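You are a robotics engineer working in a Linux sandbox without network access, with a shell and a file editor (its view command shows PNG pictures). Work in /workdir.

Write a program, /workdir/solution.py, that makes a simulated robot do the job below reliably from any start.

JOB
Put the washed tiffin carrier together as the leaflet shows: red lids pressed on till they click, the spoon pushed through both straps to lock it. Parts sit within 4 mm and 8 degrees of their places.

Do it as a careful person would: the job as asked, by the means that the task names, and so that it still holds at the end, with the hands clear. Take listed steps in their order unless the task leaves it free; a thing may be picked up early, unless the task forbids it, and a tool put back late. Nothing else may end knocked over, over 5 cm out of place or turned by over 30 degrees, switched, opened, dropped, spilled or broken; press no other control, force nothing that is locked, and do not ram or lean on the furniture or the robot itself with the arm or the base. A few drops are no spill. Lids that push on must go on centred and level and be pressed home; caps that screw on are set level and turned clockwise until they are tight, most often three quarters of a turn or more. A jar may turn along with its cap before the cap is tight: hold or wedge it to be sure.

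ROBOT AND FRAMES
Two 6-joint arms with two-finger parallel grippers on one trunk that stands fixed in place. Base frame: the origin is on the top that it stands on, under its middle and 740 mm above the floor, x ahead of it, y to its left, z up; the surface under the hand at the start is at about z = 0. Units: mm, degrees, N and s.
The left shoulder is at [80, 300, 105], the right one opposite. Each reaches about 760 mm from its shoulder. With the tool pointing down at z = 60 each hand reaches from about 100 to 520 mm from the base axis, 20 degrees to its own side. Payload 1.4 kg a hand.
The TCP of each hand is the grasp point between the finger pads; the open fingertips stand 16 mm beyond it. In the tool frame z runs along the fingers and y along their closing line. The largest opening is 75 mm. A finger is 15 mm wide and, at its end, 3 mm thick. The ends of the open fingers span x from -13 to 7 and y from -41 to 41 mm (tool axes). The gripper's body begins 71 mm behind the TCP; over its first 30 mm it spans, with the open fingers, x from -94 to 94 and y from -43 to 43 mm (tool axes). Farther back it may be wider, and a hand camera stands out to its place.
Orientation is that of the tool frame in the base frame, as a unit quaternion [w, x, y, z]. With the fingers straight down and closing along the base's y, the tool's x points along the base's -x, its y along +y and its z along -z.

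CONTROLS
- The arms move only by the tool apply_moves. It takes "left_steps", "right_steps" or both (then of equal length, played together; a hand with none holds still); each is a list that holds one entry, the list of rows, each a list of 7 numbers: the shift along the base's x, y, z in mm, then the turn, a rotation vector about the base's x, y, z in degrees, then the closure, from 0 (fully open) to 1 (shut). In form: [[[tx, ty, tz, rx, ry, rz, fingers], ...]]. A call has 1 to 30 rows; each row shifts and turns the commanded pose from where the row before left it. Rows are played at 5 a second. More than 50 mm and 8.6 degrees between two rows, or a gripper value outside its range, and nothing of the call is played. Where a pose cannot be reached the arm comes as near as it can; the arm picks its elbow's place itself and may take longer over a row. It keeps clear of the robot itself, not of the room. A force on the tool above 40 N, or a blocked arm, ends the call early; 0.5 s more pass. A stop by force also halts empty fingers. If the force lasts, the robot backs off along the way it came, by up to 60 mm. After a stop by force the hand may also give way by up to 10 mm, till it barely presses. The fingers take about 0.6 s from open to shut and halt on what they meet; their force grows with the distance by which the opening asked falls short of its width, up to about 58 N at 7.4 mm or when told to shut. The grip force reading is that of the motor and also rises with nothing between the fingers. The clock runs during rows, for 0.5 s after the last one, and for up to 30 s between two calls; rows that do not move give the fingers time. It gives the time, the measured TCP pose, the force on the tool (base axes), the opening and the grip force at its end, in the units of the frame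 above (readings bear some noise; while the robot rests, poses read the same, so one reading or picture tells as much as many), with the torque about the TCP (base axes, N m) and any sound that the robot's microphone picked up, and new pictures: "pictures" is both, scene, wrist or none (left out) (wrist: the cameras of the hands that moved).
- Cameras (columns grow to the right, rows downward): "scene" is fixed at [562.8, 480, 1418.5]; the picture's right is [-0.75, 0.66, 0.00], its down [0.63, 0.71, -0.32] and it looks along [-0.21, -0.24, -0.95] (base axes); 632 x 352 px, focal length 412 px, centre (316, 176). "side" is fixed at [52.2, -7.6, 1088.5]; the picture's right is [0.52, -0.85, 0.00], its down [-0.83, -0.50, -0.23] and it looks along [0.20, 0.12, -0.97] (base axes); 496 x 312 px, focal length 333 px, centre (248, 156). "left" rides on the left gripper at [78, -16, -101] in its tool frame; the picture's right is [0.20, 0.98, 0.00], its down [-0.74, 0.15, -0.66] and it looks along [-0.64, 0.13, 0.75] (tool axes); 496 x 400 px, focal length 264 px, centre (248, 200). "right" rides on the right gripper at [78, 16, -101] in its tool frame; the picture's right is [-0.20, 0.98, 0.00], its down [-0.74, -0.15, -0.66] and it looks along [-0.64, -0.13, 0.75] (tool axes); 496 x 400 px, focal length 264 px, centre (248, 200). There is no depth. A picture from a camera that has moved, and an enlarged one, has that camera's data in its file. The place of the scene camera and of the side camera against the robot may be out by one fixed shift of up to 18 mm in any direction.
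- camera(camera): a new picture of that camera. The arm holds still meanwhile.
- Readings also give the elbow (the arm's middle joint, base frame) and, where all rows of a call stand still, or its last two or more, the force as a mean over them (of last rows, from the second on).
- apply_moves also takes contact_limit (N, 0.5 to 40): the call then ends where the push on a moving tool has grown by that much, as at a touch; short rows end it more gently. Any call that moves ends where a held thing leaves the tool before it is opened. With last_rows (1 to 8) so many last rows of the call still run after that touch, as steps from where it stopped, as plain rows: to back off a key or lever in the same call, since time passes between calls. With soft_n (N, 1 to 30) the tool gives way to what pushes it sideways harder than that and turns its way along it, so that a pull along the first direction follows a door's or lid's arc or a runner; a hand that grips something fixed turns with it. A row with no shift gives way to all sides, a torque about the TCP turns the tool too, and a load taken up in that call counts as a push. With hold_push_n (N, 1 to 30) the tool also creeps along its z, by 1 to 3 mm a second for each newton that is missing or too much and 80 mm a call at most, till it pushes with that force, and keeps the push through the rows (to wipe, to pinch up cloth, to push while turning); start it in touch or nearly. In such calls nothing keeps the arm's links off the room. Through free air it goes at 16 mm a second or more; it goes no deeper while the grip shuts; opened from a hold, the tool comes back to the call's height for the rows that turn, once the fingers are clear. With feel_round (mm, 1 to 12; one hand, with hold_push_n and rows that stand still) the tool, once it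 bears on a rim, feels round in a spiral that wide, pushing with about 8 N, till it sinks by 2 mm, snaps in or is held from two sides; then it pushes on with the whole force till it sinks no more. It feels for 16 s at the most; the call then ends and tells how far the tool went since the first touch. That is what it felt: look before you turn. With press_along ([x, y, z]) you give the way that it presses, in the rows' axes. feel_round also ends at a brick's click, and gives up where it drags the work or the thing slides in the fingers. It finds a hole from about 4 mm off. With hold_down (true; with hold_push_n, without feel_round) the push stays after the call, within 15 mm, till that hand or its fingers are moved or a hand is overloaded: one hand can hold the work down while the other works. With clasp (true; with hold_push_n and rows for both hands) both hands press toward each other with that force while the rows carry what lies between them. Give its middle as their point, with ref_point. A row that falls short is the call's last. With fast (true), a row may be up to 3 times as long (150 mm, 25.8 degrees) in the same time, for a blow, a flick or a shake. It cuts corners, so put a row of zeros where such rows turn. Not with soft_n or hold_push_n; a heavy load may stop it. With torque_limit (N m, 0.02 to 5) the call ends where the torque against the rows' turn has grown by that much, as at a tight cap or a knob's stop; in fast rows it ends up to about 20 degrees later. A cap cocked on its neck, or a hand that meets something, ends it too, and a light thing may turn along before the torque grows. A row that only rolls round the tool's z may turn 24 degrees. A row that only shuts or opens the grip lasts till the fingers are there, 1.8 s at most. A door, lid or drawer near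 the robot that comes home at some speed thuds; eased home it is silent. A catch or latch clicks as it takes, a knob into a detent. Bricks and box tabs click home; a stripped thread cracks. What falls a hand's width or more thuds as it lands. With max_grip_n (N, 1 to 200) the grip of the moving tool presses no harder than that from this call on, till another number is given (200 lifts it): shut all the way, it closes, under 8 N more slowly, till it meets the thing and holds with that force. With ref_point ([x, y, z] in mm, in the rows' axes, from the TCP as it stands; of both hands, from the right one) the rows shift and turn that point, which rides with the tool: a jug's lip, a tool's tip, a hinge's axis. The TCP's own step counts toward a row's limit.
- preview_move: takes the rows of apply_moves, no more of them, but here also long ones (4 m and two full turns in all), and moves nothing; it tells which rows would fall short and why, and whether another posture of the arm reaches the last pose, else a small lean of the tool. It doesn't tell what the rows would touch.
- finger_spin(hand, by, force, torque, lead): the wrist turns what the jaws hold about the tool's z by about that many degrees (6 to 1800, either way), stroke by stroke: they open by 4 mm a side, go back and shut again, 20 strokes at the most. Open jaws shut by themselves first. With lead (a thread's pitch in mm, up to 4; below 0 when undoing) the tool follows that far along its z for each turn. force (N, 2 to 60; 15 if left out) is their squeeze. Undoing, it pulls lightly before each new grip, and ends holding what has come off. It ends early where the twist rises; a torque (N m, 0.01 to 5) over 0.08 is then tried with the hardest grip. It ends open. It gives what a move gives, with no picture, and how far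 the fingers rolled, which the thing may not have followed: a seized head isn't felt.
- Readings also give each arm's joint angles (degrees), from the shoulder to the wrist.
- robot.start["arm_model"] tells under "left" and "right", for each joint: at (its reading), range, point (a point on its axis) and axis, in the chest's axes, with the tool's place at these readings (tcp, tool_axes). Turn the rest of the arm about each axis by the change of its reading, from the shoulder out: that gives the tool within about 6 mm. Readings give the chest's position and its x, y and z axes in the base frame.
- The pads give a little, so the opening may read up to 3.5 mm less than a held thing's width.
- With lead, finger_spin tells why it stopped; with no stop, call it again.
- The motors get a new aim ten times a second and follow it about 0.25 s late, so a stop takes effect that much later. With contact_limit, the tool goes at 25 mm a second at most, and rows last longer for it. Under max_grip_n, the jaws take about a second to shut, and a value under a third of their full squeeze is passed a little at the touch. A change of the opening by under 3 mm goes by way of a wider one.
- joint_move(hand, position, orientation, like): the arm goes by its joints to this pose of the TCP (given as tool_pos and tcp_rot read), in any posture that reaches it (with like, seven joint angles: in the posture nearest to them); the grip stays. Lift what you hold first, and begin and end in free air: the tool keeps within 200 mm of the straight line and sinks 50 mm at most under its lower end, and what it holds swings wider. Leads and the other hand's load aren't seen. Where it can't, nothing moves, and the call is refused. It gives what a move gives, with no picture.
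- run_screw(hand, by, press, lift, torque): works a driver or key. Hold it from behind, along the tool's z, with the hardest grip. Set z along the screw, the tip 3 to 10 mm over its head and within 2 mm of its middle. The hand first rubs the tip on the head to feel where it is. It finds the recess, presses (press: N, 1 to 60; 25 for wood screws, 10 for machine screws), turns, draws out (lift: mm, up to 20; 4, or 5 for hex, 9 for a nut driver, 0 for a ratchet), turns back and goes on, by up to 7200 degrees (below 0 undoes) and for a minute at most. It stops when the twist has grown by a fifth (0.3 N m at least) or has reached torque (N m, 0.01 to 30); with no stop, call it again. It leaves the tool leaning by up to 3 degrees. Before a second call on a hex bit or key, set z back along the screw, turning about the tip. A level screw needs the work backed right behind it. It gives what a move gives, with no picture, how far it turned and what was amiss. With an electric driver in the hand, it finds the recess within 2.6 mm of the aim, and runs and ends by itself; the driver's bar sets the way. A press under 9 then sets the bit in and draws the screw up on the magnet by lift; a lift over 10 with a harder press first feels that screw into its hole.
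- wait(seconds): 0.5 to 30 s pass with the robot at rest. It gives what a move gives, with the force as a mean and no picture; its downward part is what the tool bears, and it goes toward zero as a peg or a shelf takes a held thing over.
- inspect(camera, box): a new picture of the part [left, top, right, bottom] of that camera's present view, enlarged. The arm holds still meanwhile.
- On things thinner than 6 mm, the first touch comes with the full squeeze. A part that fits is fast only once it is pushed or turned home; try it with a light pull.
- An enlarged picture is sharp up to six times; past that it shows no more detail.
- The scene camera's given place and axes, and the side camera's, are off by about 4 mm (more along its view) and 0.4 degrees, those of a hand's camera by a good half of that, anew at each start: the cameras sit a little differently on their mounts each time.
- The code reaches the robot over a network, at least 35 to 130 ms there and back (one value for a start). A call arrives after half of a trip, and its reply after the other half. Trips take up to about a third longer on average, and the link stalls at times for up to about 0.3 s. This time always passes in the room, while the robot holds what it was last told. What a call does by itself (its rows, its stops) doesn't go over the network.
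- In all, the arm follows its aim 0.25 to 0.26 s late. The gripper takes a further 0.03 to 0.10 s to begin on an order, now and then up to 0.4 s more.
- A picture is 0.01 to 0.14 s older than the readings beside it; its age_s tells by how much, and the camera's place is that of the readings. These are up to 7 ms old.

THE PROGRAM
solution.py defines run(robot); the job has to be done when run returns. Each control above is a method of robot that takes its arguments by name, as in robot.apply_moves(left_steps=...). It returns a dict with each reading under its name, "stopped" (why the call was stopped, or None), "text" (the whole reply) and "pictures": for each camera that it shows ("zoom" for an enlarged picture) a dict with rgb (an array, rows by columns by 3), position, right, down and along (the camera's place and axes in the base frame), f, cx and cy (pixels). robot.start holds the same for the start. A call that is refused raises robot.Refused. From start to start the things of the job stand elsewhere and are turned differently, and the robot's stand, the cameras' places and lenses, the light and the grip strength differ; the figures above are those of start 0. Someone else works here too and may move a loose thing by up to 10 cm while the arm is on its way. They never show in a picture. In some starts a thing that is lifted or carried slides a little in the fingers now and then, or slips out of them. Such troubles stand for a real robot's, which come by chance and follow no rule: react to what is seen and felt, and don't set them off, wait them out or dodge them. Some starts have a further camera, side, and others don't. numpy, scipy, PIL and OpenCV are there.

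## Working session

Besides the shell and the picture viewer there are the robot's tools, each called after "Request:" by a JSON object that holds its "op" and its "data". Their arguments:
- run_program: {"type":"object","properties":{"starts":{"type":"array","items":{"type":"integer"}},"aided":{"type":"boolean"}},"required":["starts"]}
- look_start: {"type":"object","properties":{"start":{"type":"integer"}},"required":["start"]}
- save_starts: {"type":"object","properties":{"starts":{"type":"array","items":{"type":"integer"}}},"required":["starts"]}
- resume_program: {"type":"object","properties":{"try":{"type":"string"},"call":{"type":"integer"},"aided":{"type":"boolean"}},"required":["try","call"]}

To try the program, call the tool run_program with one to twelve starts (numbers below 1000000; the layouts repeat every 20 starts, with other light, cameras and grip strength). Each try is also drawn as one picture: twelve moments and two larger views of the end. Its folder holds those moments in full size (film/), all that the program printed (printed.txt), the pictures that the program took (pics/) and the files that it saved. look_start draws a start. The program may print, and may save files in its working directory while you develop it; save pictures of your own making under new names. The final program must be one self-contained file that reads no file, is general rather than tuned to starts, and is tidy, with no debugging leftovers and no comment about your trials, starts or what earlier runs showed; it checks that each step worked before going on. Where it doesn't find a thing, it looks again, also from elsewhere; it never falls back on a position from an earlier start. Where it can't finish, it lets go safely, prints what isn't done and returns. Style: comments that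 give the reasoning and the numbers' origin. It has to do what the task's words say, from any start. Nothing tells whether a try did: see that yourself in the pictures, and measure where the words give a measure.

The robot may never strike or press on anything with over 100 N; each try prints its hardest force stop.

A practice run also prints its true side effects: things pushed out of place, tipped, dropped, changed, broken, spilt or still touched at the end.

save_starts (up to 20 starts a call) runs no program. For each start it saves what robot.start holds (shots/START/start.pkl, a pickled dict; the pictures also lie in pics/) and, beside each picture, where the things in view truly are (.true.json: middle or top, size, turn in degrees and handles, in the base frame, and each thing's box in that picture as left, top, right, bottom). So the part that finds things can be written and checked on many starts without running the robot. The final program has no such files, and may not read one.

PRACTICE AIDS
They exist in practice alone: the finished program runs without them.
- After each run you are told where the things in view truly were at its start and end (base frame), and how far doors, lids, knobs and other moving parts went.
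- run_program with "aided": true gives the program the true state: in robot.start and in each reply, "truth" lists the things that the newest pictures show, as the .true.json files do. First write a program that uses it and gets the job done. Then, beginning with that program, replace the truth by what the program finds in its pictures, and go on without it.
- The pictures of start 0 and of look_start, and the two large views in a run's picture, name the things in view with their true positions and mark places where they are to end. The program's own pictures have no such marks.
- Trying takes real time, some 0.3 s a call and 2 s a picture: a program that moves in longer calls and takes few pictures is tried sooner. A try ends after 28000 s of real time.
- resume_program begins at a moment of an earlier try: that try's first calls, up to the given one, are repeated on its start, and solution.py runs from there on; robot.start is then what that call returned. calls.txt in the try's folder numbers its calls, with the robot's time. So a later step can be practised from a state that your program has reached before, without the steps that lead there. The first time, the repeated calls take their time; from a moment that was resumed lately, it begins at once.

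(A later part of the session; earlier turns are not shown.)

```bash
cd /workdir && cat src/h_handling.py
```

```text
# ======================================================================================
# Picking parts up and setting them down
# ======================================================================================

HOVER = 60.0  # from this far above a part, the hand's camera sees all of it
SPARE, LET_GO = 14.0, 6.0  # the opening beyond a part's width, to take it and to leave it
GUARD = 18.0  # N; ends a move at a touch, and is more than the joints' friction shows
BORNE = 6.0  # N; with this much more force a part is known to rest on something
# How far a part may have shifted unseen: in its own axes, in the stack or as it was let go ...
JOSTLED, BRUSHED = variances(0.4, 0.4, 0, 0, 0, 0.4), variances(4, 4, 0, 0, 0, 4)
ASKEW = variances(4, 4, 4, 7, 7, 7)
# ... and in the tool's axes, as the pads closed on it or as it slid between them.
PINCHED, SLID = variances(1.5, 1.5, 0.5, 1, 1.5, 3), variances(4, 0.5, 4, 1.5, 7, 3)


def levelled(frame):
    return upright(*frame[:3, 3], yaw_of(frame))


def in_hand(play, part):
    """A play that is given in the tool's axes, in those of the held part."""
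    return passed_down(part.local) @ play @ passed_down(part.local).T


def shortfall(eases, enough):
    """By how much each ease is less than enough, or than the best one where none is enough."""
    return np.maximum(np.clip(eases.max(), -20, enough) - eases, 0)


def spaced(start, end, stride):
    """From start to end in equal steps no longer than the stride, without the start."""
    return np.linspace(start, end, int(np.ceil(abs(end - start) / stride)) + 1)[1:]


class Seat:
    """The place of a part: at `offset` in the axes of `base`, and turned by `yaw` against `guide`.

    The part comes in from `rise` away. At the distances in `gates` it enters something tight,
    with `room` to either side. It is let go `early` before its place, or pressed till it clicks.
    A way in is a turn of the part and a lean that it may start with, where the arm's reach ends.
    """

    axis = UP  # against the way in, in the part's axes
    leans = (0,)
    focus = None  # the spot that the free hand's camera has to watch, if any

    def __init__(self, kind, base, offset, gates, room, rise=HOVER, guide=None, yaw=0.0, early=0.0, clicks=False):
        self.kind, self.base, self.offset, self.guide, self.yaw = kind, base, offset, guide or base, yaw
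        self.gates, self.room, self.rise, self.early, self.clicks = gates, room, rise, early, clicks
        self.ways = list(itertools.product(self.turns(), self.leans))
        self.way, self.part = self.ways[0], None
        self.slack = 0.5 if room > 1.5 or clicks else 0.3  # degrees by which the wrist may be off

    def turns(self):
        return self.kind.turns

    @property
    def pose(self):
        return upright(*carry(levelled(self.base.pose), self.offset), yaw_of(self.guide.pose) + self.yaw)

    def on_way(self, way, distance):
        """The part's pose at a distance along a way, in the seat's axes."""
        turn, lean = way
        return turn @ pose(distance * UP, (0, lean * np.interp(distance, (self.gates[0] + 6, self.rise), (0, 1)), 0))

    def all_ways(self):
        """The part's poses along each way, and what each way costs."""
        distances = np.linspace(self.early, self.rise, max(3, int(self.rise / 20) + 1))
        poses = self.pose @ np.array([[self.on_way(way, distance) for distance in distances] for way in self.ways])
        return poses, np.array([abs(lean) / 5 for _, lean in self.ways])

    def tool(self, distance, aside=(0, 0, 0)):
        """The tool's pose that has the held part this far from its place."""
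        return self.pose @ self.on_way(self.way, distance) @ pose(aside) @ inverse(self.part.local)

    def point(self, distance):
        """The point of the held part that matters most there, in the tool's axes."""
        return self.part.local[:3, 3]

    def misfit(self):
        """How far the part is from its place: along the way in, aside of it, in lean and in turn."""
        home = inverse(levelled(self.base.pose)) @ self.pose @ self.on_way(self.way, 0)
        off = inverse(self.base.pose @ home) @ self.part.pose
        along = off[:3, 3] @ self.axis
        turn = abs(wrapped(yaw_of(off), self.kind.period)) if self.kind.period else 0.0
        return along, norm(off[:3, 3] - along * self.axis), lean_of(off), turn

    def is_filled(self):
        """Within the job's 4 mm and 8 degrees, less what the pictures may be off by."""
        along, aside, lean, turn = self.misfit()
        return abs(along) < 2.5 and aside < max(3.3, self.room) and lean < 4 and turn < 6


class Grooves(Seat):
    """A divider's place. Once it is well into its grooves it is let go, and slides home by itself."""

    leans = (0, -10, 10)

    @property
    def focus(self):
        return self.pose[:3, 3] + DIVIDER_HEIGHT * UP


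class Windows(Seat):
    """The spoon's place. It comes in level from either side, and may start a little rolled."""

    axis, leans = np.array([1.0, 0, 0]), (0, -7, 7)
    HOME = 12.3  # as in the leaflet: the tip stands out by 20 mm, and the bowl stops just short of the strap

    @property
    def focus(self):
        return carry(self.pose @ self.way[0], (35, 0, 0))

    def turns(self):
        return FRAME.turns

    def on_way(self, way, distance):
        turn, roll = way
        return turn @ pose((self.HOME + distance, 0, 0), (roll * distance / self.rise, 0, 0))

    def point(self, distance):
        """The tip; once that is through the first window, midway between the two."""
        return carry(self.part.local, (SPOON_TIP + max(self.gates[0] - distance, 0) / 2, 0, 0))


class Handling(Finding):
    """The cell with its ways to take and leave parts."""

    watcher = None  # the free arm, while its camera looks on

    # ---- rating grips

    def rate(self, arm, ways, grips, opening, without=()):
        """For each way of a part and each grip, the ease with which an arm follows."""
        tools = ways[:, None] @ grips[:, None]
        return self.reach(arm, opening, without, alone=True).ease(tools.reshape(-1, *tools.shape[2:])).reshape(tools.shape[:2])

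    def rate_pick(self, arm, part, at=None):
        """Ease for each turn and grip. The fingertips may come close to the floor, so they are rated a little higher."""
        turned = levelled(part.pose if at is None else at) @ part.kind.turns
        ways = np.stack([shifted(turned, height * UP) for height in np.linspace(5, HOVER, 3)], axis=1)
        return self.rate(arm, ways, part.kind.grips, part.kind.width + SPARE, [part])

    def rate_seat(self, arm, seat, grips, without=()):
        """Ease for each way and grip."""
        ways, costs = seat.all_ways()
        return self.rate(arm, ways, grips, seat.kind.width + LET_GO, without) - costs[:, None]

    # ---- checking

    def shows(self, arm, part):
        return self.in_view(self.lenses[arm.name], arm.camera, part) > IN_VIEW

    def look(self, arm, part, play, loose=None):
        return self.see(self.photograph(arm, part), arm.camera, part, play, loose)

    def look_at_stack(self, arm, picture, base, play, but=None):
        """Update what a picture shows of a stack's top, and of a part in it. Tells if any of that was seen.

        What shows most is asked first whether the stack has shifted. The frame is asked last, since
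        any upright lines pass for its straps.
        """
        footing, seen = base.footing, False
        tops = sorted((part for part in self.parts if part.kind.radius and part.rides_on(footing) and part is not but),
                      key=lambda part: -part.place[2])[:3]
        shares = {part: self.in_view(picture, arm.camera, part) for part in (*tops, *base.lineage[:2], footing)}
        for part in sorted(shares, key=lambda part: (part is footing, -shares[part] * len(part.shape.points))):
            play = None if seen and part is footing else play
            if shares[part] > IN_VIEW / 2 and self.see(picture, arm.camera, part, play, footing, SEEN - 0.1 * seen):
                seen, play = True, None if part.kind.period else play
        return seen

    def look_over(self, arm, top, near):
        """Make sure where a part or a stack stands. A tilted hand's camera doesn't see what is right below it."""
        for looker, posture in ((arm, near), (self.other(arm), REST)):
            views = self.views_of(looker, top, posture)[:9:4]
            if len(views):
                self.rest(self.other(looker))
            for view in views:
                self.travel(looker, view)
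                if self.look_at_stack(looker, self.photograph(looker, *top.lineage), top, PUSHED):
                    return self.rest(self.other(arm))
        raise Lost(top.footing)

    def look_at_seat(self, arm, seat):
        """Update the part and what it goes onto. Seen in one picture, the two share that camera's errors."""
        part, stack = seat.part, [] if seat.base is self.room else [seat.base]
        seen = expected = False
        for looker in filter(None, (arm, self.watcher)):
            picture = self.photograph(looker, part, *stack, settled=looker is not arm, focus=seat.focus)
            if stack and looker is self.watcher:
                self.look_at_stack(looker, picture, seat.base, BRUSHED)
            if self.in_view(picture, looker.camera, part) > IN_VIEW / 2:
                seen |= bool(self.see(picture, looker.camera, part, in_hand(SLID, part)))
                expected |= self.shows(looker, part)
            if stack and looker is arm:
                self.look_at_stack(looker, picture, seat.base, BRUSHED)
        if expected and not seen:
            raise Trouble(f"the {part.kind.name} isn't seen in the hand")

    def post_watcher(self, arm, seat):
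        """Bring the free hand's camera to where it sees the held part's side as it goes in."""
        watcher, present = self.other(arm), arm.joints
        views = self.viewpoints(watcher, seat.focus, (200, 250, 320, 400), (10, 25, 40, 50, 60))
        for distance in (seat.rise, *seat.gates, seat.early):
            arm.links.set_joints(arm.joints_to(seat.tool(distance)))
            views = views[self.reach_on_the_way(watcher).clearance(views) > ROOMY]
        worths = np.zeros(len(views))
        for distance in (seat.gates[0], seat.early):
            arm.links.set_joints(arm.joints_to(seat.tool(distance)))
            shares, eyes = self.sights(watcher, seat.part, views)
            worths += shares * np.abs(unit(eyes)[:, 1]) - norm(eyes) / 2000
        arm.links.set_joints(present)
        say("watch", len(views), worths.max(initial=-9))
        if worths.max(initial=0) > 0.12:
            self.watcher = watcher
            self.travel(watcher, views[np.argmax(worths)])

    # ---- taking

    def withdraw(self, arm, height):
        """Rise straight up, as far toward this height above the present place as the arm reaches."""
        here = arm.tool.pose
        heights = np.arange(0, height + 5, 5.0)
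        within = joint_room(arm.joints_to(np.array([shifted(here, h * UP) for h in heights]))) > 1
        for step in spaced(0, heights[max(np.argmin(np.append(within, False)) - 1, 0)], 35):
            ended = self.glide(arm, shifted(here, step * UP))
            if ended:
                raise Trouble(f"the {arm.name} hand was stopped as it rose: {ended}")

    def pick(self, arm, part, grip):
        """Take a part; `grip` is the tool's pose in the part's axes."""
        def tool(height=0.0):
            return pose(carry(part.pose, grip[:3, 3]) + height * UP, (levelled(part.pose) @ grip)[:3, :3])

        self.rest(self.other(arm))
        if self.sights(arm, part, [arm.joints_to(tool(HOVER))])[0][0] < IN_VIEW:
            self.look_over(arm, part, arm.joints_to(tool(HOVER)))
        self.travel(arm, arm.joints_to(tool(HOVER)))
        self.set_opening(arm, part.kind.width + SPARE)
        # Just above the part the fingers can't touch it yet, whatever the first look got wrong.
        above = min(part.kind.height - carry(grip, FINGER_END)[:, 2].min() + 8, HOVER - 10)
        for height, lower, tolerance in ((HOVER, above, 2.5), (above, 3, 1.0)):
            if not self.look(arm, part, PUSHED) and self.shows(arm, part):
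                raise Lost(part)
            self.settle(arm, tool(height), tolerance)
            if any(self.glide(arm, tool(step), contact_limit=GUARD) for step in spaced(height, lower, 15)):
                raise Trouble(f"the fingers met something on their way to the {part.kind.name}")
        self.settle(arm, tool(), 1.0, tries=3)
        self.set_opening(arm, 0)
        if not part.kind.fills(arm.width):
            raise Trouble(f"the fingers closed to {arm.width:.1f} mm on the {part.kind.name}")
        self.leave_fixtures(part)
        self.belief.hand_over(part, arm.tool)
        self.belief.loosen(part, in_hand(PINCHED, part))
        # The pads centre the part between them, and a flat part also lies flat on them.
        self.belief.assume(arm.tool, part, grip, np.diag([0, 1 / 0.4 ** 2, 0, *np.array([1, 0, 1]) * part.kind.flat / 0.7 ** 2]))
        arm.held = part
        self.withdraw(arm, HOVER)

    # ---- setting down

    def creep(self, arm, seat, start, end, aside):
        """Move the held part on in short steps. Tells if something bore it or stood in its way."""
        back = (seat.pose @ seat.way[0])[:3, :3] @ seat.axis
        free, sag = np.clip(arm.force @ back, 2, 5), arm.sag  # the joints' friction shows as a force
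        for distance in spaced(start, end, 1.2 if seat.room < 1 else 2.2):
            goal, point = seat.tool(distance, aside), seat.point(distance)
            if self.glide(arm, goal, point, seat.slack) or (arm.force @ back > free + BORNE and arm.miss(goal, point)[0] @ back < -1):
                arm.sag = sag
                return True
        return False

    def press(self, arm):
        """Push straight down, by aiming ever deeper, till there is a click or far more force than one takes."""
        for _ in range(8):
            deeper = joints_for(arm.side, shifted(tool_pose(arm.side, arm.aim), -1.5 * UP))
            if arm.force[2] > (12 if "snap" in self.heard else 24) or self.play(arm, [deeper]):
                break
        return "snap" in self.heard

    def enter(self, arm, seat, gate):
        """Bring the held part from just before a gate through it; after the last one, to its place.

        Returns how far it then is from its place.
        """
        home = gate < 10
        across = np.linalg.svd([seat.axis])[2][1:]
        for attempt in range(10):
            self.look_at_seat(arm, seat)
            # If it catches again and again, the pictures are a little off: feel round that place.
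            angle = np.radians(137.5 * attempt)
            aside = 0.5 * seat.room * np.sqrt(max(attempt - 1, 0)) * np.array([np.cos(angle), np.sin(angle)]) @ across
            self.settle(arm, seat.tool(gate + 3, aside), max(seat.room / 2, 0.5), seat.point(gate + 3), seat.slack)
            self.heard = ""
            borne = self.creep(arm, seat, gate + 3, -4 if home else gate - 5, aside)
            if seat.base is self.room or not (borne or home or seat.focus is not None):
                return gate - 5
            for part in seat.base.lineage:
                self.belief.loosen(part, JOSTLED)
            if seat.clicks:
                if self.press(arm):
                    return 0.0
            else:
                self.look_at_seat(arm, seat)
                along, _, lean, _ = seat.misfit()
                say("   enter", gate, attempt, borne, np.array(seat.misfit()))
                if along < (1.6 if home else gate - 2.5) and lean < 2.5 + abs(seat.way[1]) * (seat.kind is SPOON):
                    return along
            self.glide(arm, seat.tool(gate + 3), seat.point(gate + 3))
        raise Trouble(f"the {seat.kind.name} doesn't go into its place")

    def advance(self, arm, seat, start, end):
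        """Bring the held part on along its way, where nothing should hold it up."""
        for distance in spaced(start, end, 25 if end > seat.gates[0] else 18):
            if self.glide(arm, seat.tool(distance), seat.point(distance), seat.slack, contact_limit=GUARD):
                raise Trouble(f"the {seat.kind.name} met something on its way in")
            if seat.focus is not None and distance < seat.gates[0]:
                # The stack tips at less force than the arm can feel, so it is watched instead.
                self.look_at_seat(arm, seat)
                if seat.misfit()[0] > distance + 5:
                    raise Trouble(f"the {seat.kind.name} sticks on its way in")

    def bring_in(self, arm, seat):
        """Take the held part through all gates. If that fails, back out by the same way."""
        distance = seat.rise
        try:
            self.look_at_seat(arm, seat)
            self.settle(arm, seat.tool(distance), 2.0, seat.point(distance))
            for gate in seat.gates:
                self.advance(arm, seat, distance, gate + 3)
                distance = self.enter(arm, seat, gate)
            if seat.gates[-1] >= 10:
                self.advance(arm, seat, distance, seat.early)
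                self.settle(arm, seat.tool(seat.early), 1.2, seat.point(seat.early), tries=3)
        except Trouble:
            for distance in spaced(min(seat.misfit()[0], seat.rise), seat.rise, 18) if arm.held else ():
                self.glide(arm, seat.tool(distance), seat.point(distance))
            raise

    def place(self, arm, seat):
        """Bring the held part to its place, leave it there and check it."""
        part = seat.part = arm.held
        if not self.look(arm, part, in_hand(SLID, part)) and self.shows(arm, part):
            raise Trouble(f"the {part.kind.name} isn't seen in the hand")
        self.rest(self.other(arm))
        self.choose_way(arm, seat)
        if seat.base is not self.room:
            self.look_over(arm, seat.base, arm.joints_to(seat.tool(seat.rise)))
            self.choose_way(arm, seat)
        self.travel(arm, arm.joints_to(seat.tool(seat.rise)))
        self.watcher = None
        if seat.focus is not None:
            self.post_watcher(arm, seat)
        self.bring_in(arm, seat)
        if arm.force[2] > BORNE:
            self.glide(arm, arm.tool.pose)  # takes the load off, or the hand would drop as it opens
        arm.held = None
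        self.belief.hand_over(part, None if seat.base is self.room else seat.base)
        self.set_opening(arm, max(arm.width, part.kind.width) + LET_GO)
        self.settle_part(seat)
        self.rest(self.other(arm))
        self.withdraw(arm, HOVER)
        if not seat.clicks:
            self.check_seat(arm, seat)

    def choose_way(self, arm, seat):
        eases = self.rate_seat(arm, seat, inverse(seat.part.local)[None])[:, 0]
        if not np.isfinite(eases.max()):
            raise Trouble(f"the {seat.kind.name} sits badly in the hand")
        seat.way = seat.ways[np.argmax(eases)]
        say("   way", int(np.argmax(eases)), seat.way[1], eases.max())

    def settle_part(self, seat):
        """A part that is let go sinks onto its seat, somewhere within the room that it has there."""
        part, home = seat.part, seat.pose @ seat.on_way(seat.way, 0)
        if part.parent is not None:
            home = inverse(levelled(part.parent.pose)) @ home
        self.belief.reset(part, part.parent, home, seat.room / 2, seat.room / 2, 0.4, 0.3, 0.3, 1.0)

    def check_seat(self, arm, seat):
        part = seat.part
        seen = self.shows(arm, part) and self.look(arm, part, ASKEW)
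        for view in () if seen else self.views_of(arm, part, arm.joints)[:9:4]:
            self.travel(arm, view)
            picture = self.photograph(arm, *part.lineage)
            if part.parent is not None:
                self.look_at_stack(arm, picture, part.parent, BRUSHED, but=part)
            if self.see(picture, arm.camera, part, ASKEW):
                seen = True
                break
        say("   after", bool(seen), np.array(seat.misfit()))
        if not seen:
            raise Lost(part)
        if seat.base is not self.room and not seat.is_filled():
            raise Trouble(f"the {part.kind.name} doesn't sit right")

    # ---- choosing

    def stands(self, part):
        """Poses at which a part may be left for a while, with room round them and near both arms; the best first."""
        kind = part.kind
        others = Shape(*self.stand, Placed(self.room.shape.solids[0], self.room.pose),
                       *[other.solid for other in self.parts if not other.rides_on(part)])
        spots = np.array([(x, y, 0.0) for x in range(130, 520, 20) for y in range(-260, 261, 20)])
        if kind is SPOON:
            # The fingers have to reach below its bowl, so its neck is laid across a tray's rim.
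            places = np.array([levelled(tray.pose) @ upright(*point[:2], TRAY_RIM + SHAFT / 2, 90 * tangent[0] + yaw)
                               for tray in self.trays for point, tangent in zip(tray.shape.points[3::5], tray.shape.tangents[3::5])
                               for yaw in (-40, 0, 40, 140, 180, 220)]) @ pose((-SPOON_NECK, 0, 0))
            outlines = carry(places, kind.plan[::8])
            gaps = np.array([others.distance(outline).min() for outline in outlines])
            gaps[self.floor_at(outlines[:, norm(kind.plan[::8] - (SPOON_NECK, 0, 0)) > 30])[1].min(axis=1) < 8] = 0
        else:
            spots[:, 2], from_rim = self.floor_at(spots)
            gaps = np.minimum(others.distance(spots + 4 * UP), others.distance(spots + 25 * UP)) - kind.radius - 6
            gaps[from_rim < kind.radius + 6] = 0
            yaws = range(0, kind.period, 30) if kind.period else [0]
            places, gaps = np.array([upright(*spot, yaw) for spot in spots for yaw in yaws]), np.repeat(gaps, len(yaws))
        worths = np.minimum(gaps, 70) - norm(places[:, :2, 3] - (280, 0)) / 6
        return places[[k for k in np.argsort(-worths, kind="stable") if gaps[k] > 12]]

    def table_seat(self, kind, place):
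        in_room = inverse(self.room.pose) @ place
        return Seat(kind, self.room, in_room[:3, 3], (3,), 4.0, yaw=yaw_of(in_room))

    def rate_picks(self, part, at=None):
        """Ease for each arm, turn and grip."""
        return np.array([self.rate_pick(arm, part, at) for arm in self.arms])

    def move_aside(self, part, lack_at, to_beat=np.inf):
        """Stand a part at a better place, if there is one; `lack_at` tells how much a place leaves to be wished."""
        kind, picks, best = part.kind, self.rate_picks(part), (to_beat,)
        lacks = shortfall(picks.max(axis=1) - kind.costs, AMPLE / 2)
        for count, place in enumerate(self.stands(part)[:150] if np.isfinite(lacks.min()) else ()):
            lack = lack_at(place)
            if lack < best[0]:
                totals = lack + lacks + np.maximum(AMPLE / 2 - self.rate_picks(part, place).max(axis=1), 0)
                if totals.min() < best[0]:
                    best = (totals.min(), *np.unravel_index(np.argmin(totals + kind.costs / 10), totals.shape), place)
            if len(best) > 1 and best[0] < 0.5 + count / 12:  # the longer the search, the less it asks
                break
        if len(best) == 1:
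            return False
        _, hand, grip, place = best
        say("move", kind.name, self.arms[hand].name, best[0], place[:3, 3], yaw_of(place), count)
        self.pick(self.arms[hand], part, kind.turns[np.argmax(picks[hand, :, grip])] @ kind.grips[grip])
        self.place(self.arms[hand], self.table_seat(kind, place))
        return True

    def fetch(self, seat, parts):
        """Take one of these parts with a hand and a grip that can also bring it to the seat.

        Where no hand can do both well, the part is first stood where one can.
        """
        def lack_at(place):
            return (lacks + np.maximum(AMPLE / 2 - self.rate_picks(part, place).max(axis=1), 0)).min()

        kind = seat.kind
        for moves in range(3):
            eases = np.array([self.rate_seat(arm, seat, kind.grips, parts if len(parts) == 1 else ()).max(axis=0) - kind.costs
                              for arm in self.arms])
            if not np.isfinite(eases.max()):
                raise Trouble(f"no hand can bring the {kind.name} to its place")
            lacks, choices = shortfall(eases, AMPLE / 2 if seat.room > 1 else AMPLE), []
            for part in parts:
                picks = self.rate_picks(part)
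                totals = lacks + shortfall(picks.max(axis=1), AMPLE / 2)
                worths = (2 * eases + picks.max(axis=1)) / 20 - totals
                hand, grip = np.unravel_index(np.argmax(worths), worths.shape)
                choices.append((worths[hand, grip], picks.max(), totals[hand, grip], part, self.arms[hand],
                                kind.turns[np.argmax(picks[hand, :, grip])] @ kind.grips[grip]))
            *_, lack, part, arm, grip = max(choices, key=lambda choice: choice[:2])
            say("fetch", kind.name, arm.name, "lack", lack, "seat", eases.max(axis=1), part.place, "tilt", 180 - lean_of(grip), grip[:3, 3])
            if lack > 2 and (not moves or lack == np.inf) and self.move_aside(part, lack_at, lack - 1.5):
                continue
            if lack < np.inf:
                self.pick(arm, part, grip)
                return arm
            break
        raise Trouble(f"no hand gets a good hold on the {kind.name}")
```

```bash
cd /workdir && cat src/d_kinds.py src/d_overview.py src/z_debug.py mkres.sh lg.sh e9.py
```

```text
# ======================================================================================
# The kinds of parts, and the ways to take hold of them
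# ======================================================================================

FINGER_END = np.array([(7, 0, 16), (-5, 0, 16)], float)  # the two corners of a fingertip


def pinch(x, y, low, heading, tilt):
    """The tool's pose that has the pads at x, y and the fingers' lowest corner at the level `low`."""
    turn = hand_turn(heading, tilt)
    pad = carry(turn, (0, 0, 9))
    return shifted(turn, (x - pad[0], y - pad[1], low - carry(turn, FINGER_END)[:, 2].min()))


class Kind:
    """A kind of thing.

    It looks the same after a turn by `period` (0 if it is round), and its edges at the height
    `level` make up its outline from above. `grips` are tool poses in its axes, each with a cost
    (mm of clearance worth giving for it); between the pads it is `width` wide, or `thinnest`.
    """

    def __init__(self, name, shape, period, level=0.0, width=0.0, grips=(), colour=None, thinnest=None):
        self.name, self.shape, self.period, self.level = name, shape, period, level
        self.width, self.thinnest, self.colour = width, thinnest or width, colour
        self.flat = np.ptp(shape.bounds[:, 1]) < 4
        self.turns = np.array([upright(0, 0, 0, yaw) for yaw in range(0, 360, period or 12)])
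        self.grips = np.array([grip for grip, _ in grips])
        self.costs = np.array([cost for _, cost in grips])
        self.balls = balls_round(shape, 5.0) if grips else None
        self.height = shape.bounds[1, 2]
        self.radius = norm(shape.points[:, :2]).max(initial=0)
        points, tangents, labels = shape.edges_seen_from(np.array([1.0, 1.0, 1e5]))
        top, radii = (np.abs(points[:, 2] - level) < 1.3) & (np.abs(tangents[:, 2]) < 0.1), norm(points[:, :2])
        self.circle = top.any() and np.ptp(radii[top]) < 3.5
        if self.circle:
            top &= radii > radii[top].max() - 0.5  # an inner edge may be lost in glare
        self.plan, self.plan_tangents, self.plan_labels = points[top] * (1, 1, 0), tangents[top], labels[top]

    def fills(self, opening):
        """Whether shut fingers that stop at this opening hold the thing; the pads give by up to 3.5 mm."""
        return max(self.thinnest - 4.5, 0.8) < opening < self.width + 4

    def covers(self, points):
        """Which of these points lie above or below the thing."""
        low, high = self.shape.bounds[:, :2]
        return norm(points[:, :2]) < high[1] if self.circle else ((points[:, :2] > low) & (points[:, :2] < high)).all(axis=1)


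def round_grips(*lows):
    return [(pinch(0, 0, low, 0, tilt), abs(tilt - 15) / 25 + extra)
            for low, extra in lows for tilt in (-20, -10, 0, 10, 20, 30, 38, 46)]


def rim_grips(height):
    """Across the wall. A tilted fin lies less far along the curved wall than an upright one."""
    middle = (TIN_RADIUS + TIN_INSIDE) / 2
    return [(pinch(middle * np.cos(np.radians(angle)), middle * np.sin(np.radians(angle)), height - 17, angle + way, tilt),
             abs(tilt - 28) / 10)
            for angle in range(30, 151, 12) for way in (-90, 90) for tilt in (10, 20, 28, 36, 44)]


def strap_grips():
    return [(pinch((STRAP_IN + STRAP_OUT) / 2, 0, 150, heading, tilt), abs(tilt - 30) / 20)
            for heading in (-90, 90) for tilt in (0, 10, 20, 30, 40, 50)]


def divider_grips():
    return [(pinch(x, 0, DIVIDER_HEIGHT - 10, 0, tilt), abs(x) / 20 + abs(tilt - 15) / 25)
            for x in (-30, -26, -22, -18, -10, 0, 12) for tilt in (0, 7, 10, 13, 16, 20, 26, 34, 42)]


def bar_grips():
    return [(pinch(x, 0, 37, 0, tilt), abs(x) / 10 + abs(tilt - 25) / 25)
            for x in (-24, -12, 0, 12) for tilt in (0, 10, 20, 28, 36, 44, 52)]


def spoon_grips():
    """Across the bowl, which stays outside the straps; from behind it, the camera looks along the shaft.

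    Grips across the shaft serve to move it, the shallow ones where it lies flat on the table.
    """
    bowl = [(pinch(SPOON_BOWL + 2, 0, -6.5, heading, tilt), abs(tilt - 25) / 25 + extra)
            for heading, extra in ((180, 0), (0, 4)) for tilt in (-10, 0, 10, 18, 26, 34, 42)]
    return bowl + [(pinch(x, 0, low, heading, tilt), abs(x - 5) / 60 + abs(tilt) / 40 + extra) for x in (-45, -20, 5)
                   for heading in (0, 180) for low, tilt, extra in ((-5.5, 0, 0), (-5.5, 15, 0), (-6.5, 30, 0), (-2, 0, 1.5))]


# Hue, its spread (degrees) and least saturation.
RED, ORANGE, YELLOW, GREEN = (358, 14, 0.35), (23, 12, 0.35), (45, 12, 0.45), (125, 35, 0.25)

FRAME = Kind("frame", frame_shape(), 180, 7.7, STRAP_OUT - STRAP_IN, strap_grips())
TWO_WELL_TIN = Kind("two-well tin", well_tin_shape(), 180, WELL_TIN, 2.6, rim_grips(WELL_TIN))
GROOVED_TIN = Kind("deep tin", deep_tin_shape(), 180, DEEP_TIN, 2.6, rim_grips(DEEP_TIN))
POT = Kind("pot", pot_shape(), 0, POT_HEIGHT, 45, round_grips((POT_HEIGHT - 14, 0), (POT_HEIGHT - 9, 1.5)))
POT_LID = Kind("red lid", pot_lid_shape(), 0, POT_LID_HEIGHT, 52, round_grips((2.5, 0)), RED)
LONG_DIVIDER = Kind("long divider", divider_shape(104, True), 180, DIVIDER_HEIGHT, 3, divider_grips(), GREEN)
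SHORT_DIVIDER = Kind("short divider", divider_shape(92, False), 180, DIVIDER_HEIGHT, 3, divider_grips(), ORANGE)
FLAT_LID = Kind("flat lid", lid_shape(55.5, 0, 2, 7.8, 4.5, 12.8, 14), 0, 2, 15.6, round_grips((4.5, 0)))
KNOB_LID = Kind("knobbed lid", lid_shape(60.5, TIN_FOOT, 8, 15.6, 9.4, 19.6, 21), 0, 8, 31.2, round_grips((10.5, 0)))
HANDLE = Kind("handle", handle_shape(), 180, 4, 16, bar_grips())
SPOON = Kind("spoon", spoon_shape(), 360, 0, 27, spoon_grips(), thinnest=9)
HOLDER, RESTS = Kind("holder", holder_shape(), 180), Kind("spoon rests", rests_shape(), 360)
CREAM_TRAY = Kind("cream tray", tray_shape(165, 190), 180, TRAY_RIM)
YELLOW_TRAY = Kind("yellow tray", tray_shape(165, 170), 180, TRAY_RIM, colour=YELLOW)
ROOM = Kind("room", room_shape(), 360)

# ======================================================================================
# Finding parts anywhere on the table
# ======================================================================================

TABLE = np.array([(-90.0, -620.0), (730.0, 620.0)])  # the part of the table that the arms reach


def lens_matrix(picture):
    """From a direction in the base frame to a pixel."""
    return np.array([[picture.f, 0, picture.centre[0]], [0, picture.f, picture.centre[1]], [0, 0, 1]]) @ picture.frame[:3, :3].T


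def plan_view(pictures, area=TABLE):
    """Pictures from one place, pieced together and redrawn as if that camera looked straight down.

    A millimetre of the table is a pixel. Whatever is level keeps its true shape in this view.
    The first picture only fills what the others leave out.
    """
    eye, (height, width) = pictures[0].frame[:3, 3], (area[1] - area[0]).astype(int)
    view = Picture(dict(rgb=np.zeros((height, width, 3), np.uint8), f=eye[2], cx=area[1, 1] - eye[1], cy=area[1, 0] - eye[0],
                        position=eye, right=(0, -1, 0), down=(-1, 0, 0), along=(0, 0, -1)))
    total, weights = np.full((height, width, 3), 1e-4 * pictures[0].rgb.mean(), np.float32), np.full((height, width), 1e-4, np.float32)
    for picture in pictures:
        rows, columns = (np.minimum(np.arange(n), np.arange(n)[::-1]) for n in (picture.height, picture.width))
        fading = np.minimum(np.minimum.outer(rows, columns), 25).astype(np.float32) ** 2 * (1e-4 if picture is pictures[0] else 1)
        mapping = lens_matrix(picture) @ np.linalg.inv(lens_matrix(view))
        weight = cv2.warpPerspective(fading, mapping, (width, height), flags=cv2.WARP_INVERSE_MAP | cv2.INTER_LINEAR)
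        total += weight[..., None] * cv2.warpPerspective(picture.rgb, mapping, (width, height), borderMode=cv2.BORDER_REPLICATE,
                                                         flags=cv2.WARP_INVERSE_MAP | cv2.INTER_LINEAR)
        weights += weight
    view.rgb = np.rint(total / weights[..., None]).astype(np.uint8)
    return view


def likely_places(view, kind, floor):
    """Poses at which a kind's outline from above lies best on a plan view's edges."""
    step = 2
    # Each feature gets as many points, however short its edges are.
    features = [np.flatnonzero(kind.plan_labels == label) for label in np.unique(kind.plan_labels)]
    chosen = np.concatenate([f[np.linspace(0, len(f) - 1, 60 // len(features)).astype(int)] for f in features])
    points, tangents = kind.plan[chosen], kind.plan_tangents[chosen]
    depth = view.frame[2, 3] - floor - kind.level
    reach = norm(points).max() * view.f / depth
    # Turns that move the outline's far end by about five pixels; one turn will do for a circle.
    yaws = [0.0] if kind.circle else np.arange(0, kind.period, np.degrees(5 / reach))
    border = int(reach / step) + 2
    maps = np.pad((100 * nearness(2.0 if kind.circle else 3.0)).astype(np.int16)[view.gaps[:, ::step, ::step]], [(0, 0), (border,) * 2, (border,) * 2])
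    height, width = np.array(maps.shape[1:]) - 2 * border
    best, best_yaw = np.zeros((height, width), np.float32), np.zeros((height, width))
    for yaw in yaws:
        turn = view.frame[:3, :3].T @ rotation((0, 0, yaw))
        shifts = np.rint((points @ turn.T)[:, :2] * view.f / depth / step).astype(int) + border
        total = np.zeros((height, width), np.int16)
        for (column, row), direction in zip(shifts, direction_bins(np.cross(UP, tangents) @ turn.T)):
            total += maps[direction, row:row + height, column:column + width]
        best_yaw[total > best] = yaw
        best = np.maximum(best, total)
    best /= 100 * len(points)
    # Where edges of all directions crowd, anything fits.
    crowd = cv2.blur(maps.mean(axis=0, dtype=np.float32), (border, border))[border:-border, border:-border] / 100
    best = (best - crowd) / (1.05 - crowd)
    rows, columns = np.nonzero((best == cv2.dilate(best, np.ones((9, 9)))) & (best > 0.3))
    for k in np.argsort(-best[rows, columns])[:60]:
        across = (step * np.array([columns[k], rows[k]]) - view.centre) * depth / view.f
        top = carry(view.frame, (*across, depth))
        yield upright(*top[:2], floor, best_yaw[rows[k], columns[k]])


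def overlap(kind, place, other, at):
    """Whether two things would stand in each other."""
    return any(a.covers(carry(inverse(p) @ q, b.plan * 0.8)).any() for a, p, b, q in ((kind, place, other, at), (other, at, kind, place)))

# ---------------- development only ----------------
import resource, pickle, time, sys, traceback
np.set_printoptions(suppress=True, linewidth=200, precision=2)
LOG = open('log.txt', 'w'); STATE = dict(n=0, t=0.0, pic=0)
def say(*a): print(f"[{STATE['n']} {STATE['t']:.0f}s]", *a, file=LOG, flush=True)
class Spy:
    def __init__(s, r): s.r = r; s.start = r.start; s.Refused = r.Refused; s.truth = r.start.get('truth')
    def __getattr__(s, name):
        def call(**k):
            STATE['n'] += 1; reply = getattr(s.r, name)(**k); STATE['t'] = reply.get('time_s', STATE['t'])
            if reply.get('truth'): s.truth = reply['truth']
            odd = {a: b for a, b in reply.items() if b is not None and not (a.startswith(('left_', 'right_', 'chest')) or a in ('text', 'time_s', 'pictures', 'truth') or 'joints allow' in a or 'times; it' in a or a in ('taken', 'head pan, tilt', 'stops so far'))}
            if odd: say('  reply', str(odd)[:300])
            return reply
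        return call
_snap = Cell.snap
def snap(self, name, box=None):
    p = _snap(self, name, box); p.n = STATE['n']; p.name = name; STATE['pic'] += 1; p.pic = STATE['pic']; return p
Cell.snap = snap
_see = Cell.see
def see(self, picture, camera, part, *a, **k):
    guess = self.belief.relative(part, camera)[0]; doubt = self.belief.doubt(part, camera); blockers = self.blockers(camera, part); before = part.local
    t = time.process_time(); global fit_pose; fits = []; plain = fit_pose
    def spy(*a, **k): f = plain(*a, **k); fits.append(f); return f
    fit_pose = spy
    try: fit = _see(self, picture, camera, part, *a, **k)
    finally: fit_pose = plain
    f = fit or max((f for f in fits if f), key=lambda f: f.score, default=None); n = getattr(picture, 'n', 0)
    say(f"  see {n} {part.kind.name}:", 'OK' if fit else 'NO', *[f and f"{f.support:.2f}/{f.surprise:.0f}/{f.count}" for f in fits], f and step_between(guess, f.in_camera).round(1), 'sd', np.sqrt(np.diag(doubt))[:3].round(1))
    STATE.setdefault('sees', []).append(dict(n=n, pic=getattr(picture, 'pic', 0), cam=getattr(picture, 'name', None), joints={a.name: a.joints for a in self.arms}, part=self.parts.index(part) if part in self.parts else -1, pose=part.pose, info=f and f.information, kind=part.kind.name, guess=guess, doubt=doubt, found=f and f.in_camera, ok=bool(fit), f=picture.f, centre=picture.centre, blockers=[(describe(s), T) for s, T in blockers], guessed=Outline(picture, part.shape, guess, blockers).pixels.astype(np.float32), pixels=f and Outline(picture, part.shape, f.in_camera, blockers).pixels.astype(np.float32), matched=f and f.matched))
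    with open('sees.pkl', 'ab') as out: pickle.dump(STATE['sees'].pop(), out)
    return fit
Cell.see = see
def shapes_by_name():
    d = {k: v.shape for k, v in globals().items() if isinstance(v, Kind)}
    d.update({f'F{s}': FINGERS[s] for s in BOTH}); d.update({f'P{s}': PALMS[s] for s in BOTH}); d['RAIL'] = RAIL; return d
def describe(s):
    if isinstance(s, Placed): return next((k for k, v in shapes_by_name().items() if v is s.inner), None), s.frame
    return ('rod', s.a, s.b, s.radius) if isinstance(s, Rod) else (None, None)
_glide = Cell.glide
def glide(self, arm, tool, point=(0, 0, 0), *a, **k):
    r = _glide(self, arm, tool, point, *a, **k); s, t = arm.miss(tool, point)
    say(f"    glide {arm.name[0]} z={carry(tool, point)[2]:.1f} miss", s.round(1), round(norm(t), 1), 'F', arm.force.round(0), r or ''); return r
Cell.glide = glide
def show_truth(cell, part):
    for x in cell.robot.truth or ():
        if norm(np.array(x['centre'][:2]) - part.place[:2]) < 12 and abs(x['foot_top_z'][0] - part.place[2]) < 8: say('   truth', x['name'], x['centre'], x['yaw'], x['tilt'], x['foot_top_z'], 'belief', part.place, round(yaw_of(part.pose), 1))
def traced(cls, name):
    plain = getattr(cls, name)
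    def call(self, arm, *a, **k):
        save_state(self)
        say(name.upper(), arm.name, getattr(getattr(a[0], 'kind', None), 'name', '') if a else ''); part = arm.held
        r = plain(self, arm, *a, **k)
        if name == 'place': show_truth(self, part)
        if name == 'pick': say('   width', arm.width)
        return r
    setattr(cls, name, call)
for _n in ('pick', 'place'): traced(Handling, _n)
def save_state(cell):
    with open(f'state_{STATE["n"]:04d}.pkl', 'wb') as out: pickle.dump(dump(cell), out)
def dump(cell):
    nodes = cell.belief.nodes; ix = lambda n: None if n is None else nodes.index(n)
    return dict(cov=cell.belief.covariance, nodes=[(type(n).__name__, getattr(getattr(n, 'kind', None), 'name', None), ix(n.parent), n.local, getattr(n, 'errors', None), getattr(n, 'home', None)) for n in nodes],
                parts=[ix(p) for p in cell.parts], trays=[ix(p) for p in cell.trays], missing=[ix(p) for p in cell.missing], room=cell.room.local,
                arms=[(a.aim, a.sag, a.opening, ix(a.held)) for a in cell.arms], joints=[a.joints for a in cell.arms], widths=[a.width for a in cell.arms],
                confirmed=[ix(p) for p in cell.parts if p.confirmed], lenses={k: (v.f, v.centre, v.frame, v.rgb.shape) for k, v in cell.lenses.items()})
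def restore(cell, d):
    kinds = {v.name: v for v in globals().values() if isinstance(v, Kind)}; nodes = cell.belief.nodes
    while len(nodes) > sum(n[1] is None for n in d['nodes']): nodes.pop(); cell.posts.pop('side'); cell.lenses.pop('side')
    while len(nodes) < len(d['nodes']) and d['nodes'][len(nodes)][1] is None: cell.posts['side'] = cell.belief.add(Node(None, np.eye(4)), *np.zeros(6))
    n = nodes[-1].slot.stop; cell.belief.covariance = cell.belief.covariance[:n, :n]
    cell.everything = [cell.belief.add(Part(kinds[k], None, np.eye(4)), *np.zeros(6)) for _, k, *_ in d['nodes'][len(nodes):]]
    for n, (_, _, parent, local, errors, home) in zip(nodes, d['nodes']):
        if errors is not None: n.errors, n.home = errors, home; n.set_joints(n.joints)
        else: n.parent, n.local = None if parent is None else nodes[parent], local
    cell.belief.covariance = d['cov']; cell.parts, cell.trays, cell.missing = ([nodes[k] for k in d[key]] for key in ('parts', 'trays', 'missing')); cell.room = Part(ROOM, cell.trays[0], d['room'])
    for a, (aim, sag, opening, held) in zip(cell.arms, d['arms']): a.aim, a.sag, a.opening, a.held = aim, sag, opening, None if held is None else nodes[held]
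    for a, q, w in zip(cell.arms, d.get('joints', ()), d.get('widths', ())): a.links.set_joints(q); a.width = w
    for k in d.get('confirmed', d['parts']): nodes[k].confirmed = True
    for k, (f, c, T, shape) in d.get('lenses', {}).items(): cell.lenses[k] = Picture(dict(rgb=np.zeros(shape, np.uint8), f=f, cx=c[0] + .5, cy=c[1] + .5, position=T[:3, 3], right=T[:3, 0], down=T[:3, 1], along=T[:3, 2]))
_put = Job.put
def put(self, seat):
    for part in self.parts if STATE.get('resumed') else ():
        if part.kind is seat.kind and part.parent is seat.base and norm(part.place - seat.pose[:3, 3]) < 18: seat.part = part; return part
    save_state(self); say('PUT', seat.kind.name, 'cpu', round(time.process_time()), 'MB', resource.getrusage(0).ru_maxrss // 1024); return _put(self, seat)
Job.put = put
def resumed(robot, run, call):
    class Start:
        start = pickle.load(open(f'/workdir/shots/{int(run.split("start")[1]) % 20}/start.pkl', 'rb'))
    cell = Job(Start); restore(cell, pickle.load(open(f'/workdir/runs/{run}/state_{call:04d}.pkl', 'rb')))
    cell.robot = Spy(robot); STATE.update(n=call, resumed=True)
    return cell, next(p for p in cell.parts if p.kind is FRAME)
#!/bin/bash
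# mkres.sh RUN CALL ['code'] : build solution.py that does a full run, or resumes from that saved state when time_s > 1
cat > /workdir/er.py <<EOF
def run(robot):
    try:
        if robot.start['time_s'] > 1:
            cell, frame = resumed(robot, '$1', $2); cell.pause(); ${3:-cell.assemble(frame)}
        else:
            cell = Job(Spy(robot)); cell.assemble(cell.prepare())
        print('DONE')
    except Exception: say(traceback.format_exc()); print(traceback.format_exc()[-200:]); cell.give_up()
EOF
/workdir/build.sh er.py
#!/bin/bash
# lg.sh run [from call] [to call] : compact log
d=$(ls -d /workdir/runs/$1* | head -1)
awk -v a=${2:-0} -v b=${3:-99999} '{n=substr($1,2)+0; if ($1 ~ /^\[/ && n>=a && n<=b) print}' $d/log.txt | sed -E -e 's/  */ /g' -e 's/\[ /[/g' -e 's/ \]/]/g' -e 's/^\[([0-9]*) [0-9]*s\]/\1/' -e 's/(\.[0-9]{2})[0-9]{3,}/\1/g' | cut -c1-${W:-170}
def run(robot):
    cell = Job(Spy(robot))
    try: cell.assemble(cell.prepare()); print('DONE')
    except Exception: say(traceback.format_exc()); print(traceback.format_exc()[-300:])
```

```bash
cd /workdir && cp -r src tmp/src_ctx9_start && ./lg.sh 022 | grep -v "see " | head -120; cat src/d_tracking.py | head -175
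```

```text
12 found yellow tray [368. 394. -0.] 0 0.72
12 found cream tray [366. -141. -0.] 0 0.98
12 found knobbed lid [450. 474. 4.] 0 0.92
12 found two-well tin [289. 317. 4.] 130 0.85
12 found flat lid [465. -38. 4.] 0 0.82
12 found deep tin [449. 316. 4.] 130 0.8
12 found frame [228. 140. -0.] 2 0.8
12 found two-well tin [291. 477. 4.] 129 0.78
12 found red lid [62. 87. -0.] 0 1.0
12 found red lid [474. 112. -0.] 0 0.99
12 found red lid [318. 12. 4.] 0 0.99
12 found red lid [352. -230. 4.] 0 0.99
12 found short divider [-101. -301. 0.] 88 0.85
12 found handle [333. -375. -0.] 169 0.82
12 found long divider [494. -194. 4.] 89 0.75
12 found pot [56. -99. -0.] 0 0.93
12 found spoon [234. -103. 14.] -90 0.88
12 found pot [493. -293. 4.] 0 0.83
36 found pot [585. -287. -0.] 0 0.73
66 found pot [562. -148. -0.] 0 0.78
89 rehearse [227.73 152.12 0.13] 3 [0. -0.45 -3.2 0.25 -1.23 -4. -3.8 -1.92 4.11]
89 rehearse [210. 140. 0.] 0 [0. 0.49 -3.2 0.26 -1.64 -4. -3.8 -1.22 1.92]
89 rehearse [210. 140. 0.] 30 [0. -2.4 -2.4 1.76 -1.23 -3.78 -3.8 -2.92 0.28]
89 rehearse [210. 140. 0.] 60 [0. 2.8 3.6 0.35 -1.14 -3.78 -3.8 -3.24 -0.41]
89 rehearse [210. 140. 0.] 90 [0. 2.8 -2.3 0.26 -1.14 -4. -3.8 -3.24 -2.31]
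89 rehearse [210. 140. 0.] 120 [0. -3.2 -3.38 0.26 -1.23 -4. -3.8 -3.38 -0.57]
89 move frame right 0.25 [210. 140. 0.] 119.99 4
89 PICK right frame
97 glide r z=226.9 miss [-0.2 -2.4 -4.] 1.1 F [-4. -5. -3.] 
98 glide r z=226.9 miss [0. -0.7 -0.] 0.6 F [-4. -5. -3.] 
99 glide r z=217.8 miss [1.5 1. 3.8] 1.0 F [5. 7. 5.] 
100 glide r z=208.7 miss [0.8 0. 2.7] 0.5 F [5. 6. 4.] 
103 glide r z=208.7 miss [-0.6 -2. -0.3] 0.2 F [-4. -4. -4.] 
104 glide r z=208.7 miss [-0.5 -0.5 1.8] 0.2 F [4. 6. 5.] 
105 glide r z=208.7 miss [-0.5 -0.2 2.8] 0.5 F [5. 7. 5.] 
106 glide r z=208.7 miss [-0.5 -0.2 2.8] 0.5 F [5. 7. 4.] 
107 glide r z=208.7 miss [-0.5 -0.2 2.8] 0.5 F [4. 8. 4.] 
108 glide r z=208.7 miss [-0.5 -0.1 2.7] 0.5 F [4. 8. 3.] 
109 glide r z=195.8 miss [1.8 1.8 3.1] 1.1 F [4. 7. 4.] 
110 glide r z=182.8 miss [1.9 2.1 3.8] 1.1 F [5. 7. 4.] 
111 glide r z=169.9 miss [1.3 1.2 3.4] 1.2 F [5. 7. 3.] 
112 glide r z=166.9 miss [0.3 0.5 2.4] 0.7 F [6. 7. 3.] 
113 glide r z=166.9 miss [0.3 0.6 4.] 0.8 F [3. 6. 2.] 
114 glide r z=166.9 miss [-0.4 0.9 3.2] 0.7 F [1. 2. -2.] 
116 glide r z=194.9 miss [-1.6 -0.5 0.7] 0.5 F [-6. -8. -7.] 
117 glide r z=224.9 miss [-3.8 -3.2 -1.6] 1.0 F [-3. -3. -4.] 
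117 width 2.9
117 PLACE right frame
119 way 1 0 12.0
123 glide r z=60.0 miss [4.4 12.7 5.8] 1.9 F [1. 3. 1.] 
124 glide r z=60.0 miss [2.2 7.8 2.9] 1.1 F [-1. -6. -7.] 
125 glide r z=60.0 miss [2.2 7.8 2.8] 1.1 F [-2. -6. -8.] 
126 glide r z=60.0 miss [2.5 7.1 2.6] 1.1 F [-3. -6. -7.] 
127 glide r z=60.0 miss [2.6 6.5 2.5] 1.1 F [-1. -6. -6.] 
128 glide r z=60.0 miss [2. 6.5 2.4] 1.0 F [-2. -5. -6.] 
129 glide r z=42.0 miss [2.5 8.6 4.8] 1.4 F [1. 8. 1.] 
130 glide r z=24.0 miss [1.4 4. 2.1] 1.0 F [1. 5. 1.] 
131 glide r z=6.0 miss [0.2 5.7 2.8] 0.6 F [1. 6. 1.] 
134 glide r z=6.0 miss [0.2 2.6 1.3] 0.3 F [0. -2. -6.] 
135 glide r z=6.0 miss [0.3 2.2 1.1] 0.3 F [-2. -3. -5.] 
136 glide r z=6.0 miss [0.5 1.2 0.1] 0.4 F [-1. -3. -5.] 
137 glide r z=4.0 miss [0. 0.8 -1.] 0.4 F [-1. -3. -2.] 
138 glide r z=2.0 miss [-0.3 -0.7 -1.6] 0.4 F [-1. -2. -2.] 
139 glide r z=0.0 miss [-0.9 -1.3 -1.1] 0.4 F [-0. 4. 2.] 
140 glide r z=-2.0 miss [-0.3 -2.2 -2.6] 0.4 F [-1. 1. 2.] 
141 glide r z=-4.0 miss [-2.3 -3.4 -3.9] 0.7 F [-1. 3. 8.] 
142 glide r z=163.3 miss [-0.6 -0.4 -1.4] 0.2 F [-1. -5. -6.] 
144 glide r z=196.6 miss [-2.6 -7.9 -6.4] 2.4 F [-1. -6. -4.] 
145 glide r z=226.6 miss [-1.4 -5.9 -3.] 1.9 F [-1. -5. -4.] 
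154 after False [0. 0. 0. 0.]
154 TROUBLE the frame isn't where it was
156 glide r z=203.5 miss [-1. -2.9 -3.] 0.9 F [-1. -3. -3.] 
157 glide r z=223.5 miss [-0.7 -1.2 -0.1] 0.4 F [-1. -1. -3.] 
161 found frame [163. 158. 0.] 122 0.73
161 rehearse [163.5 158.26 0.] 122 [0. -3.2 -3.2 1.76 -1.23 -3.36 -3.4 -3.06 -0.91]

# ======================================================================================
# Where things are: a tree of poses, with one Kalman filter for all their errors
#
# The arms' readings are off by several degrees, and the cameras sit loosely on their mounts.
# These errors stay put, so each picture of a part also teaches the filter about the arm.
# ======================================================================================


def variances(*sigmas):
    return np.diag(np.square(np.array(sigmas, float)))


def passed_down(local):
    """How a small step of a pose shows in the axes of another that is fixed to it at `local`."""
    turn, result = local[:3, :3].T, np.zeros((6, 6))
    result[:3, :3] = result[3:, 3:] = turn
    result[:3, 3:] = turn @ np.radians(np.cross(np.eye(3), local[:3, 3])).T
    return result


class Node:
    """A pose relative to a parent (None: the base frame). Its error is a step in its own axes."""

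    def __init__(self, parent, local):
        self.parent, self.local, self.slot = parent, local, None

    @property
    def pose(self):
        return self.local if self.parent is None else self.parent.pose @ self.local

    @property
    def place(self):
        return self.pose[:3, 3]

    def own_sway(self):
        return np.eye(6)

    def correct(self, step):
        self.local = nudged(self.local, step)

    def rides_on(self, other):
        return self is other or (self.parent is not None and self.parent.rides_on(other))


class Links(Node):
    """The tool's pose from the joints. The errors: six joint offsets, and the arm's shift and tilt on its foot."""

    def __init__(self, side, joints):
        self.parent, self.slot, self.side = None, None, side
        self.home, self.errors = joints, np.zeros(11)
        self.set_joints(joints)

    def set_joints(self, joints):
        self.joints = joints
        trials = self.errors + np.vstack([np.zeros(11), 0.01 * np.eye(11)])
        mounts = np.tile(np.eye(4), (len(trials), 1, 1))
        mounts[:, :3, :3] = rotation(np.pad(trials[:, 9:], ((0, 0), (0, 1))))
        # The readings are truest where the hand starts, so the shift counts from there.
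        homes = mounts @ tool_pose(self.side, self.home + trials[:, :6])
        mounts = shifted(mounts, trials[:, 6:9] + tool_pose(self.side, self.home)[:3, 3] - homes[:, :3, 3])
        tools = mounts @ tool_pose(self.side, joints + trials[:, :6])
        self.offsets, self.mount, self.local = self.errors[:6], mounts[0], tools[0]
        steps = inverse(tools[0]) @ tools[1:]
        self._sway = np.hstack([steps[:, :3, 3], rotation_vector(steps)]).T / 0.01

    def own_sway(self):
        return self._sway

    def correct(self, step):
        self.errors = self.errors + step
        self.set_joints(self.joints)


class Part(Node):
    def __init__(self, kind, parent, local):
        super().__init__(parent, local)
        self.kind, self.shape = kind, kind.shape
        self.confirmed = False  # whether a hand's camera has seen it from close by

    @property
    def solid(self):
        return Placed(self.shape, self.pose)

    @property
    def lineage(self):
        """The part, and one after the other the parts that it stands on."""
        return [self] + (self.parent.lineage if isinstance(self.parent, Part) else [])

    @property
    def footing(self):
        return self.lineage[-1]


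class Belief:
    """The joint uncertainty of all nodes."""

    def __init__(self):
        self.nodes, self.covariance = [], np.zeros((0, 0))

    def add(self, node, *sigmas):
        size = len(self.covariance)
        node.slot = slice(size, size + len(sigmas))
        self.covariance = np.pad(self.covariance, (0, len(sigmas)))
        self.nodes.append(node)
        self.loosen(node, variances(*sigmas))
        return node

    def loosen(self, node, covariance):
        self.covariance[node.slot, node.slot] += covariance

    def sway(self, node):
        """The step of a node's pose in the base frame for each error of the state."""
        if node is None:
            return np.zeros((6, len(self.covariance)))
        result = passed_down(node.local) @ self.sway(node.parent)
        if node.slot:
            result[:, node.slot] += node.own_sway()
        return result

    def relative(self, node, base):
        """A node's pose in the axes of another, and the sway of that."""
        local = node.pose if base is None else inverse(base.pose) @ node.pose
        return local, self.sway(node) - passed_down(local) @ self.sway(base)

    def doubt(self, node, base):
        sway = self.relative(node, base)[1]
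        return sway @ self.covariance @ sway.T

    def learn(self, node, base, found, information, doubt):
        """Take in a fit of a node's relative pose that was made with `doubt` as its prior."""
        local, sway = self.relative(node, base)
        cross = self.covariance @ sway.T
        change = cross @ np.linalg.solve(doubt, step_between(local, found))
        self.covariance -= cross @ np.linalg.solve(np.eye(6) + information @ doubt, information) @ cross.T
        self.covariance = (self.covariance + self.covariance.T) / 2
        for other in self.nodes:
            other.correct(change[other.slot])

    def assume(self, node, base, local, information):
        """Take in that a node stands at this relative pose."""
        doubt = self.doubt(node, base) + 1e-6 * np.eye(6)
        present = self.relative(node, base)[0]
        step = doubt @ np.linalg.solve(np.eye(6) + information @ doubt, information @ step_between(present, local))
        self.learn(node, base, nudged(present, step), information, doubt)

    def transform(self, node, rows):
        """Replace a node's errors by this blend of all errors."""
        self.covariance[node.slot] = rows @ self.covariance
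        self.covariance[:, node.slot] = self.covariance @ rows.T

    def hand_over(self, node, parent):
        """From now on the node moves with this parent."""
        node.local, sway = self.relative(node, parent)
        node.parent = parent
        self.transform(node, sway)

    def reset(self, node, parent, local, *sigmas):
        """Forget where a node was."""
        node.parent, node.local = parent, local
        self.transform(node, np.zeros((6, len(self.covariance))))
        self.loosen(node, variances(*sigmas))

    def fade(self, node, kept, sigmas):
        """Let a small error partly give way to a fresh one of this size."""
        rows = np.zeros((6, len(self.covariance)))
        rows[:, node.slot] = kept * np.eye(6)
        self.transform(node, rows)
        node.local = nudged(np.eye(4), kept * step_between(np.eye(4), node.local))
        self.loosen(node, (1 - kept ** 2) * variances(*sigmas))
```

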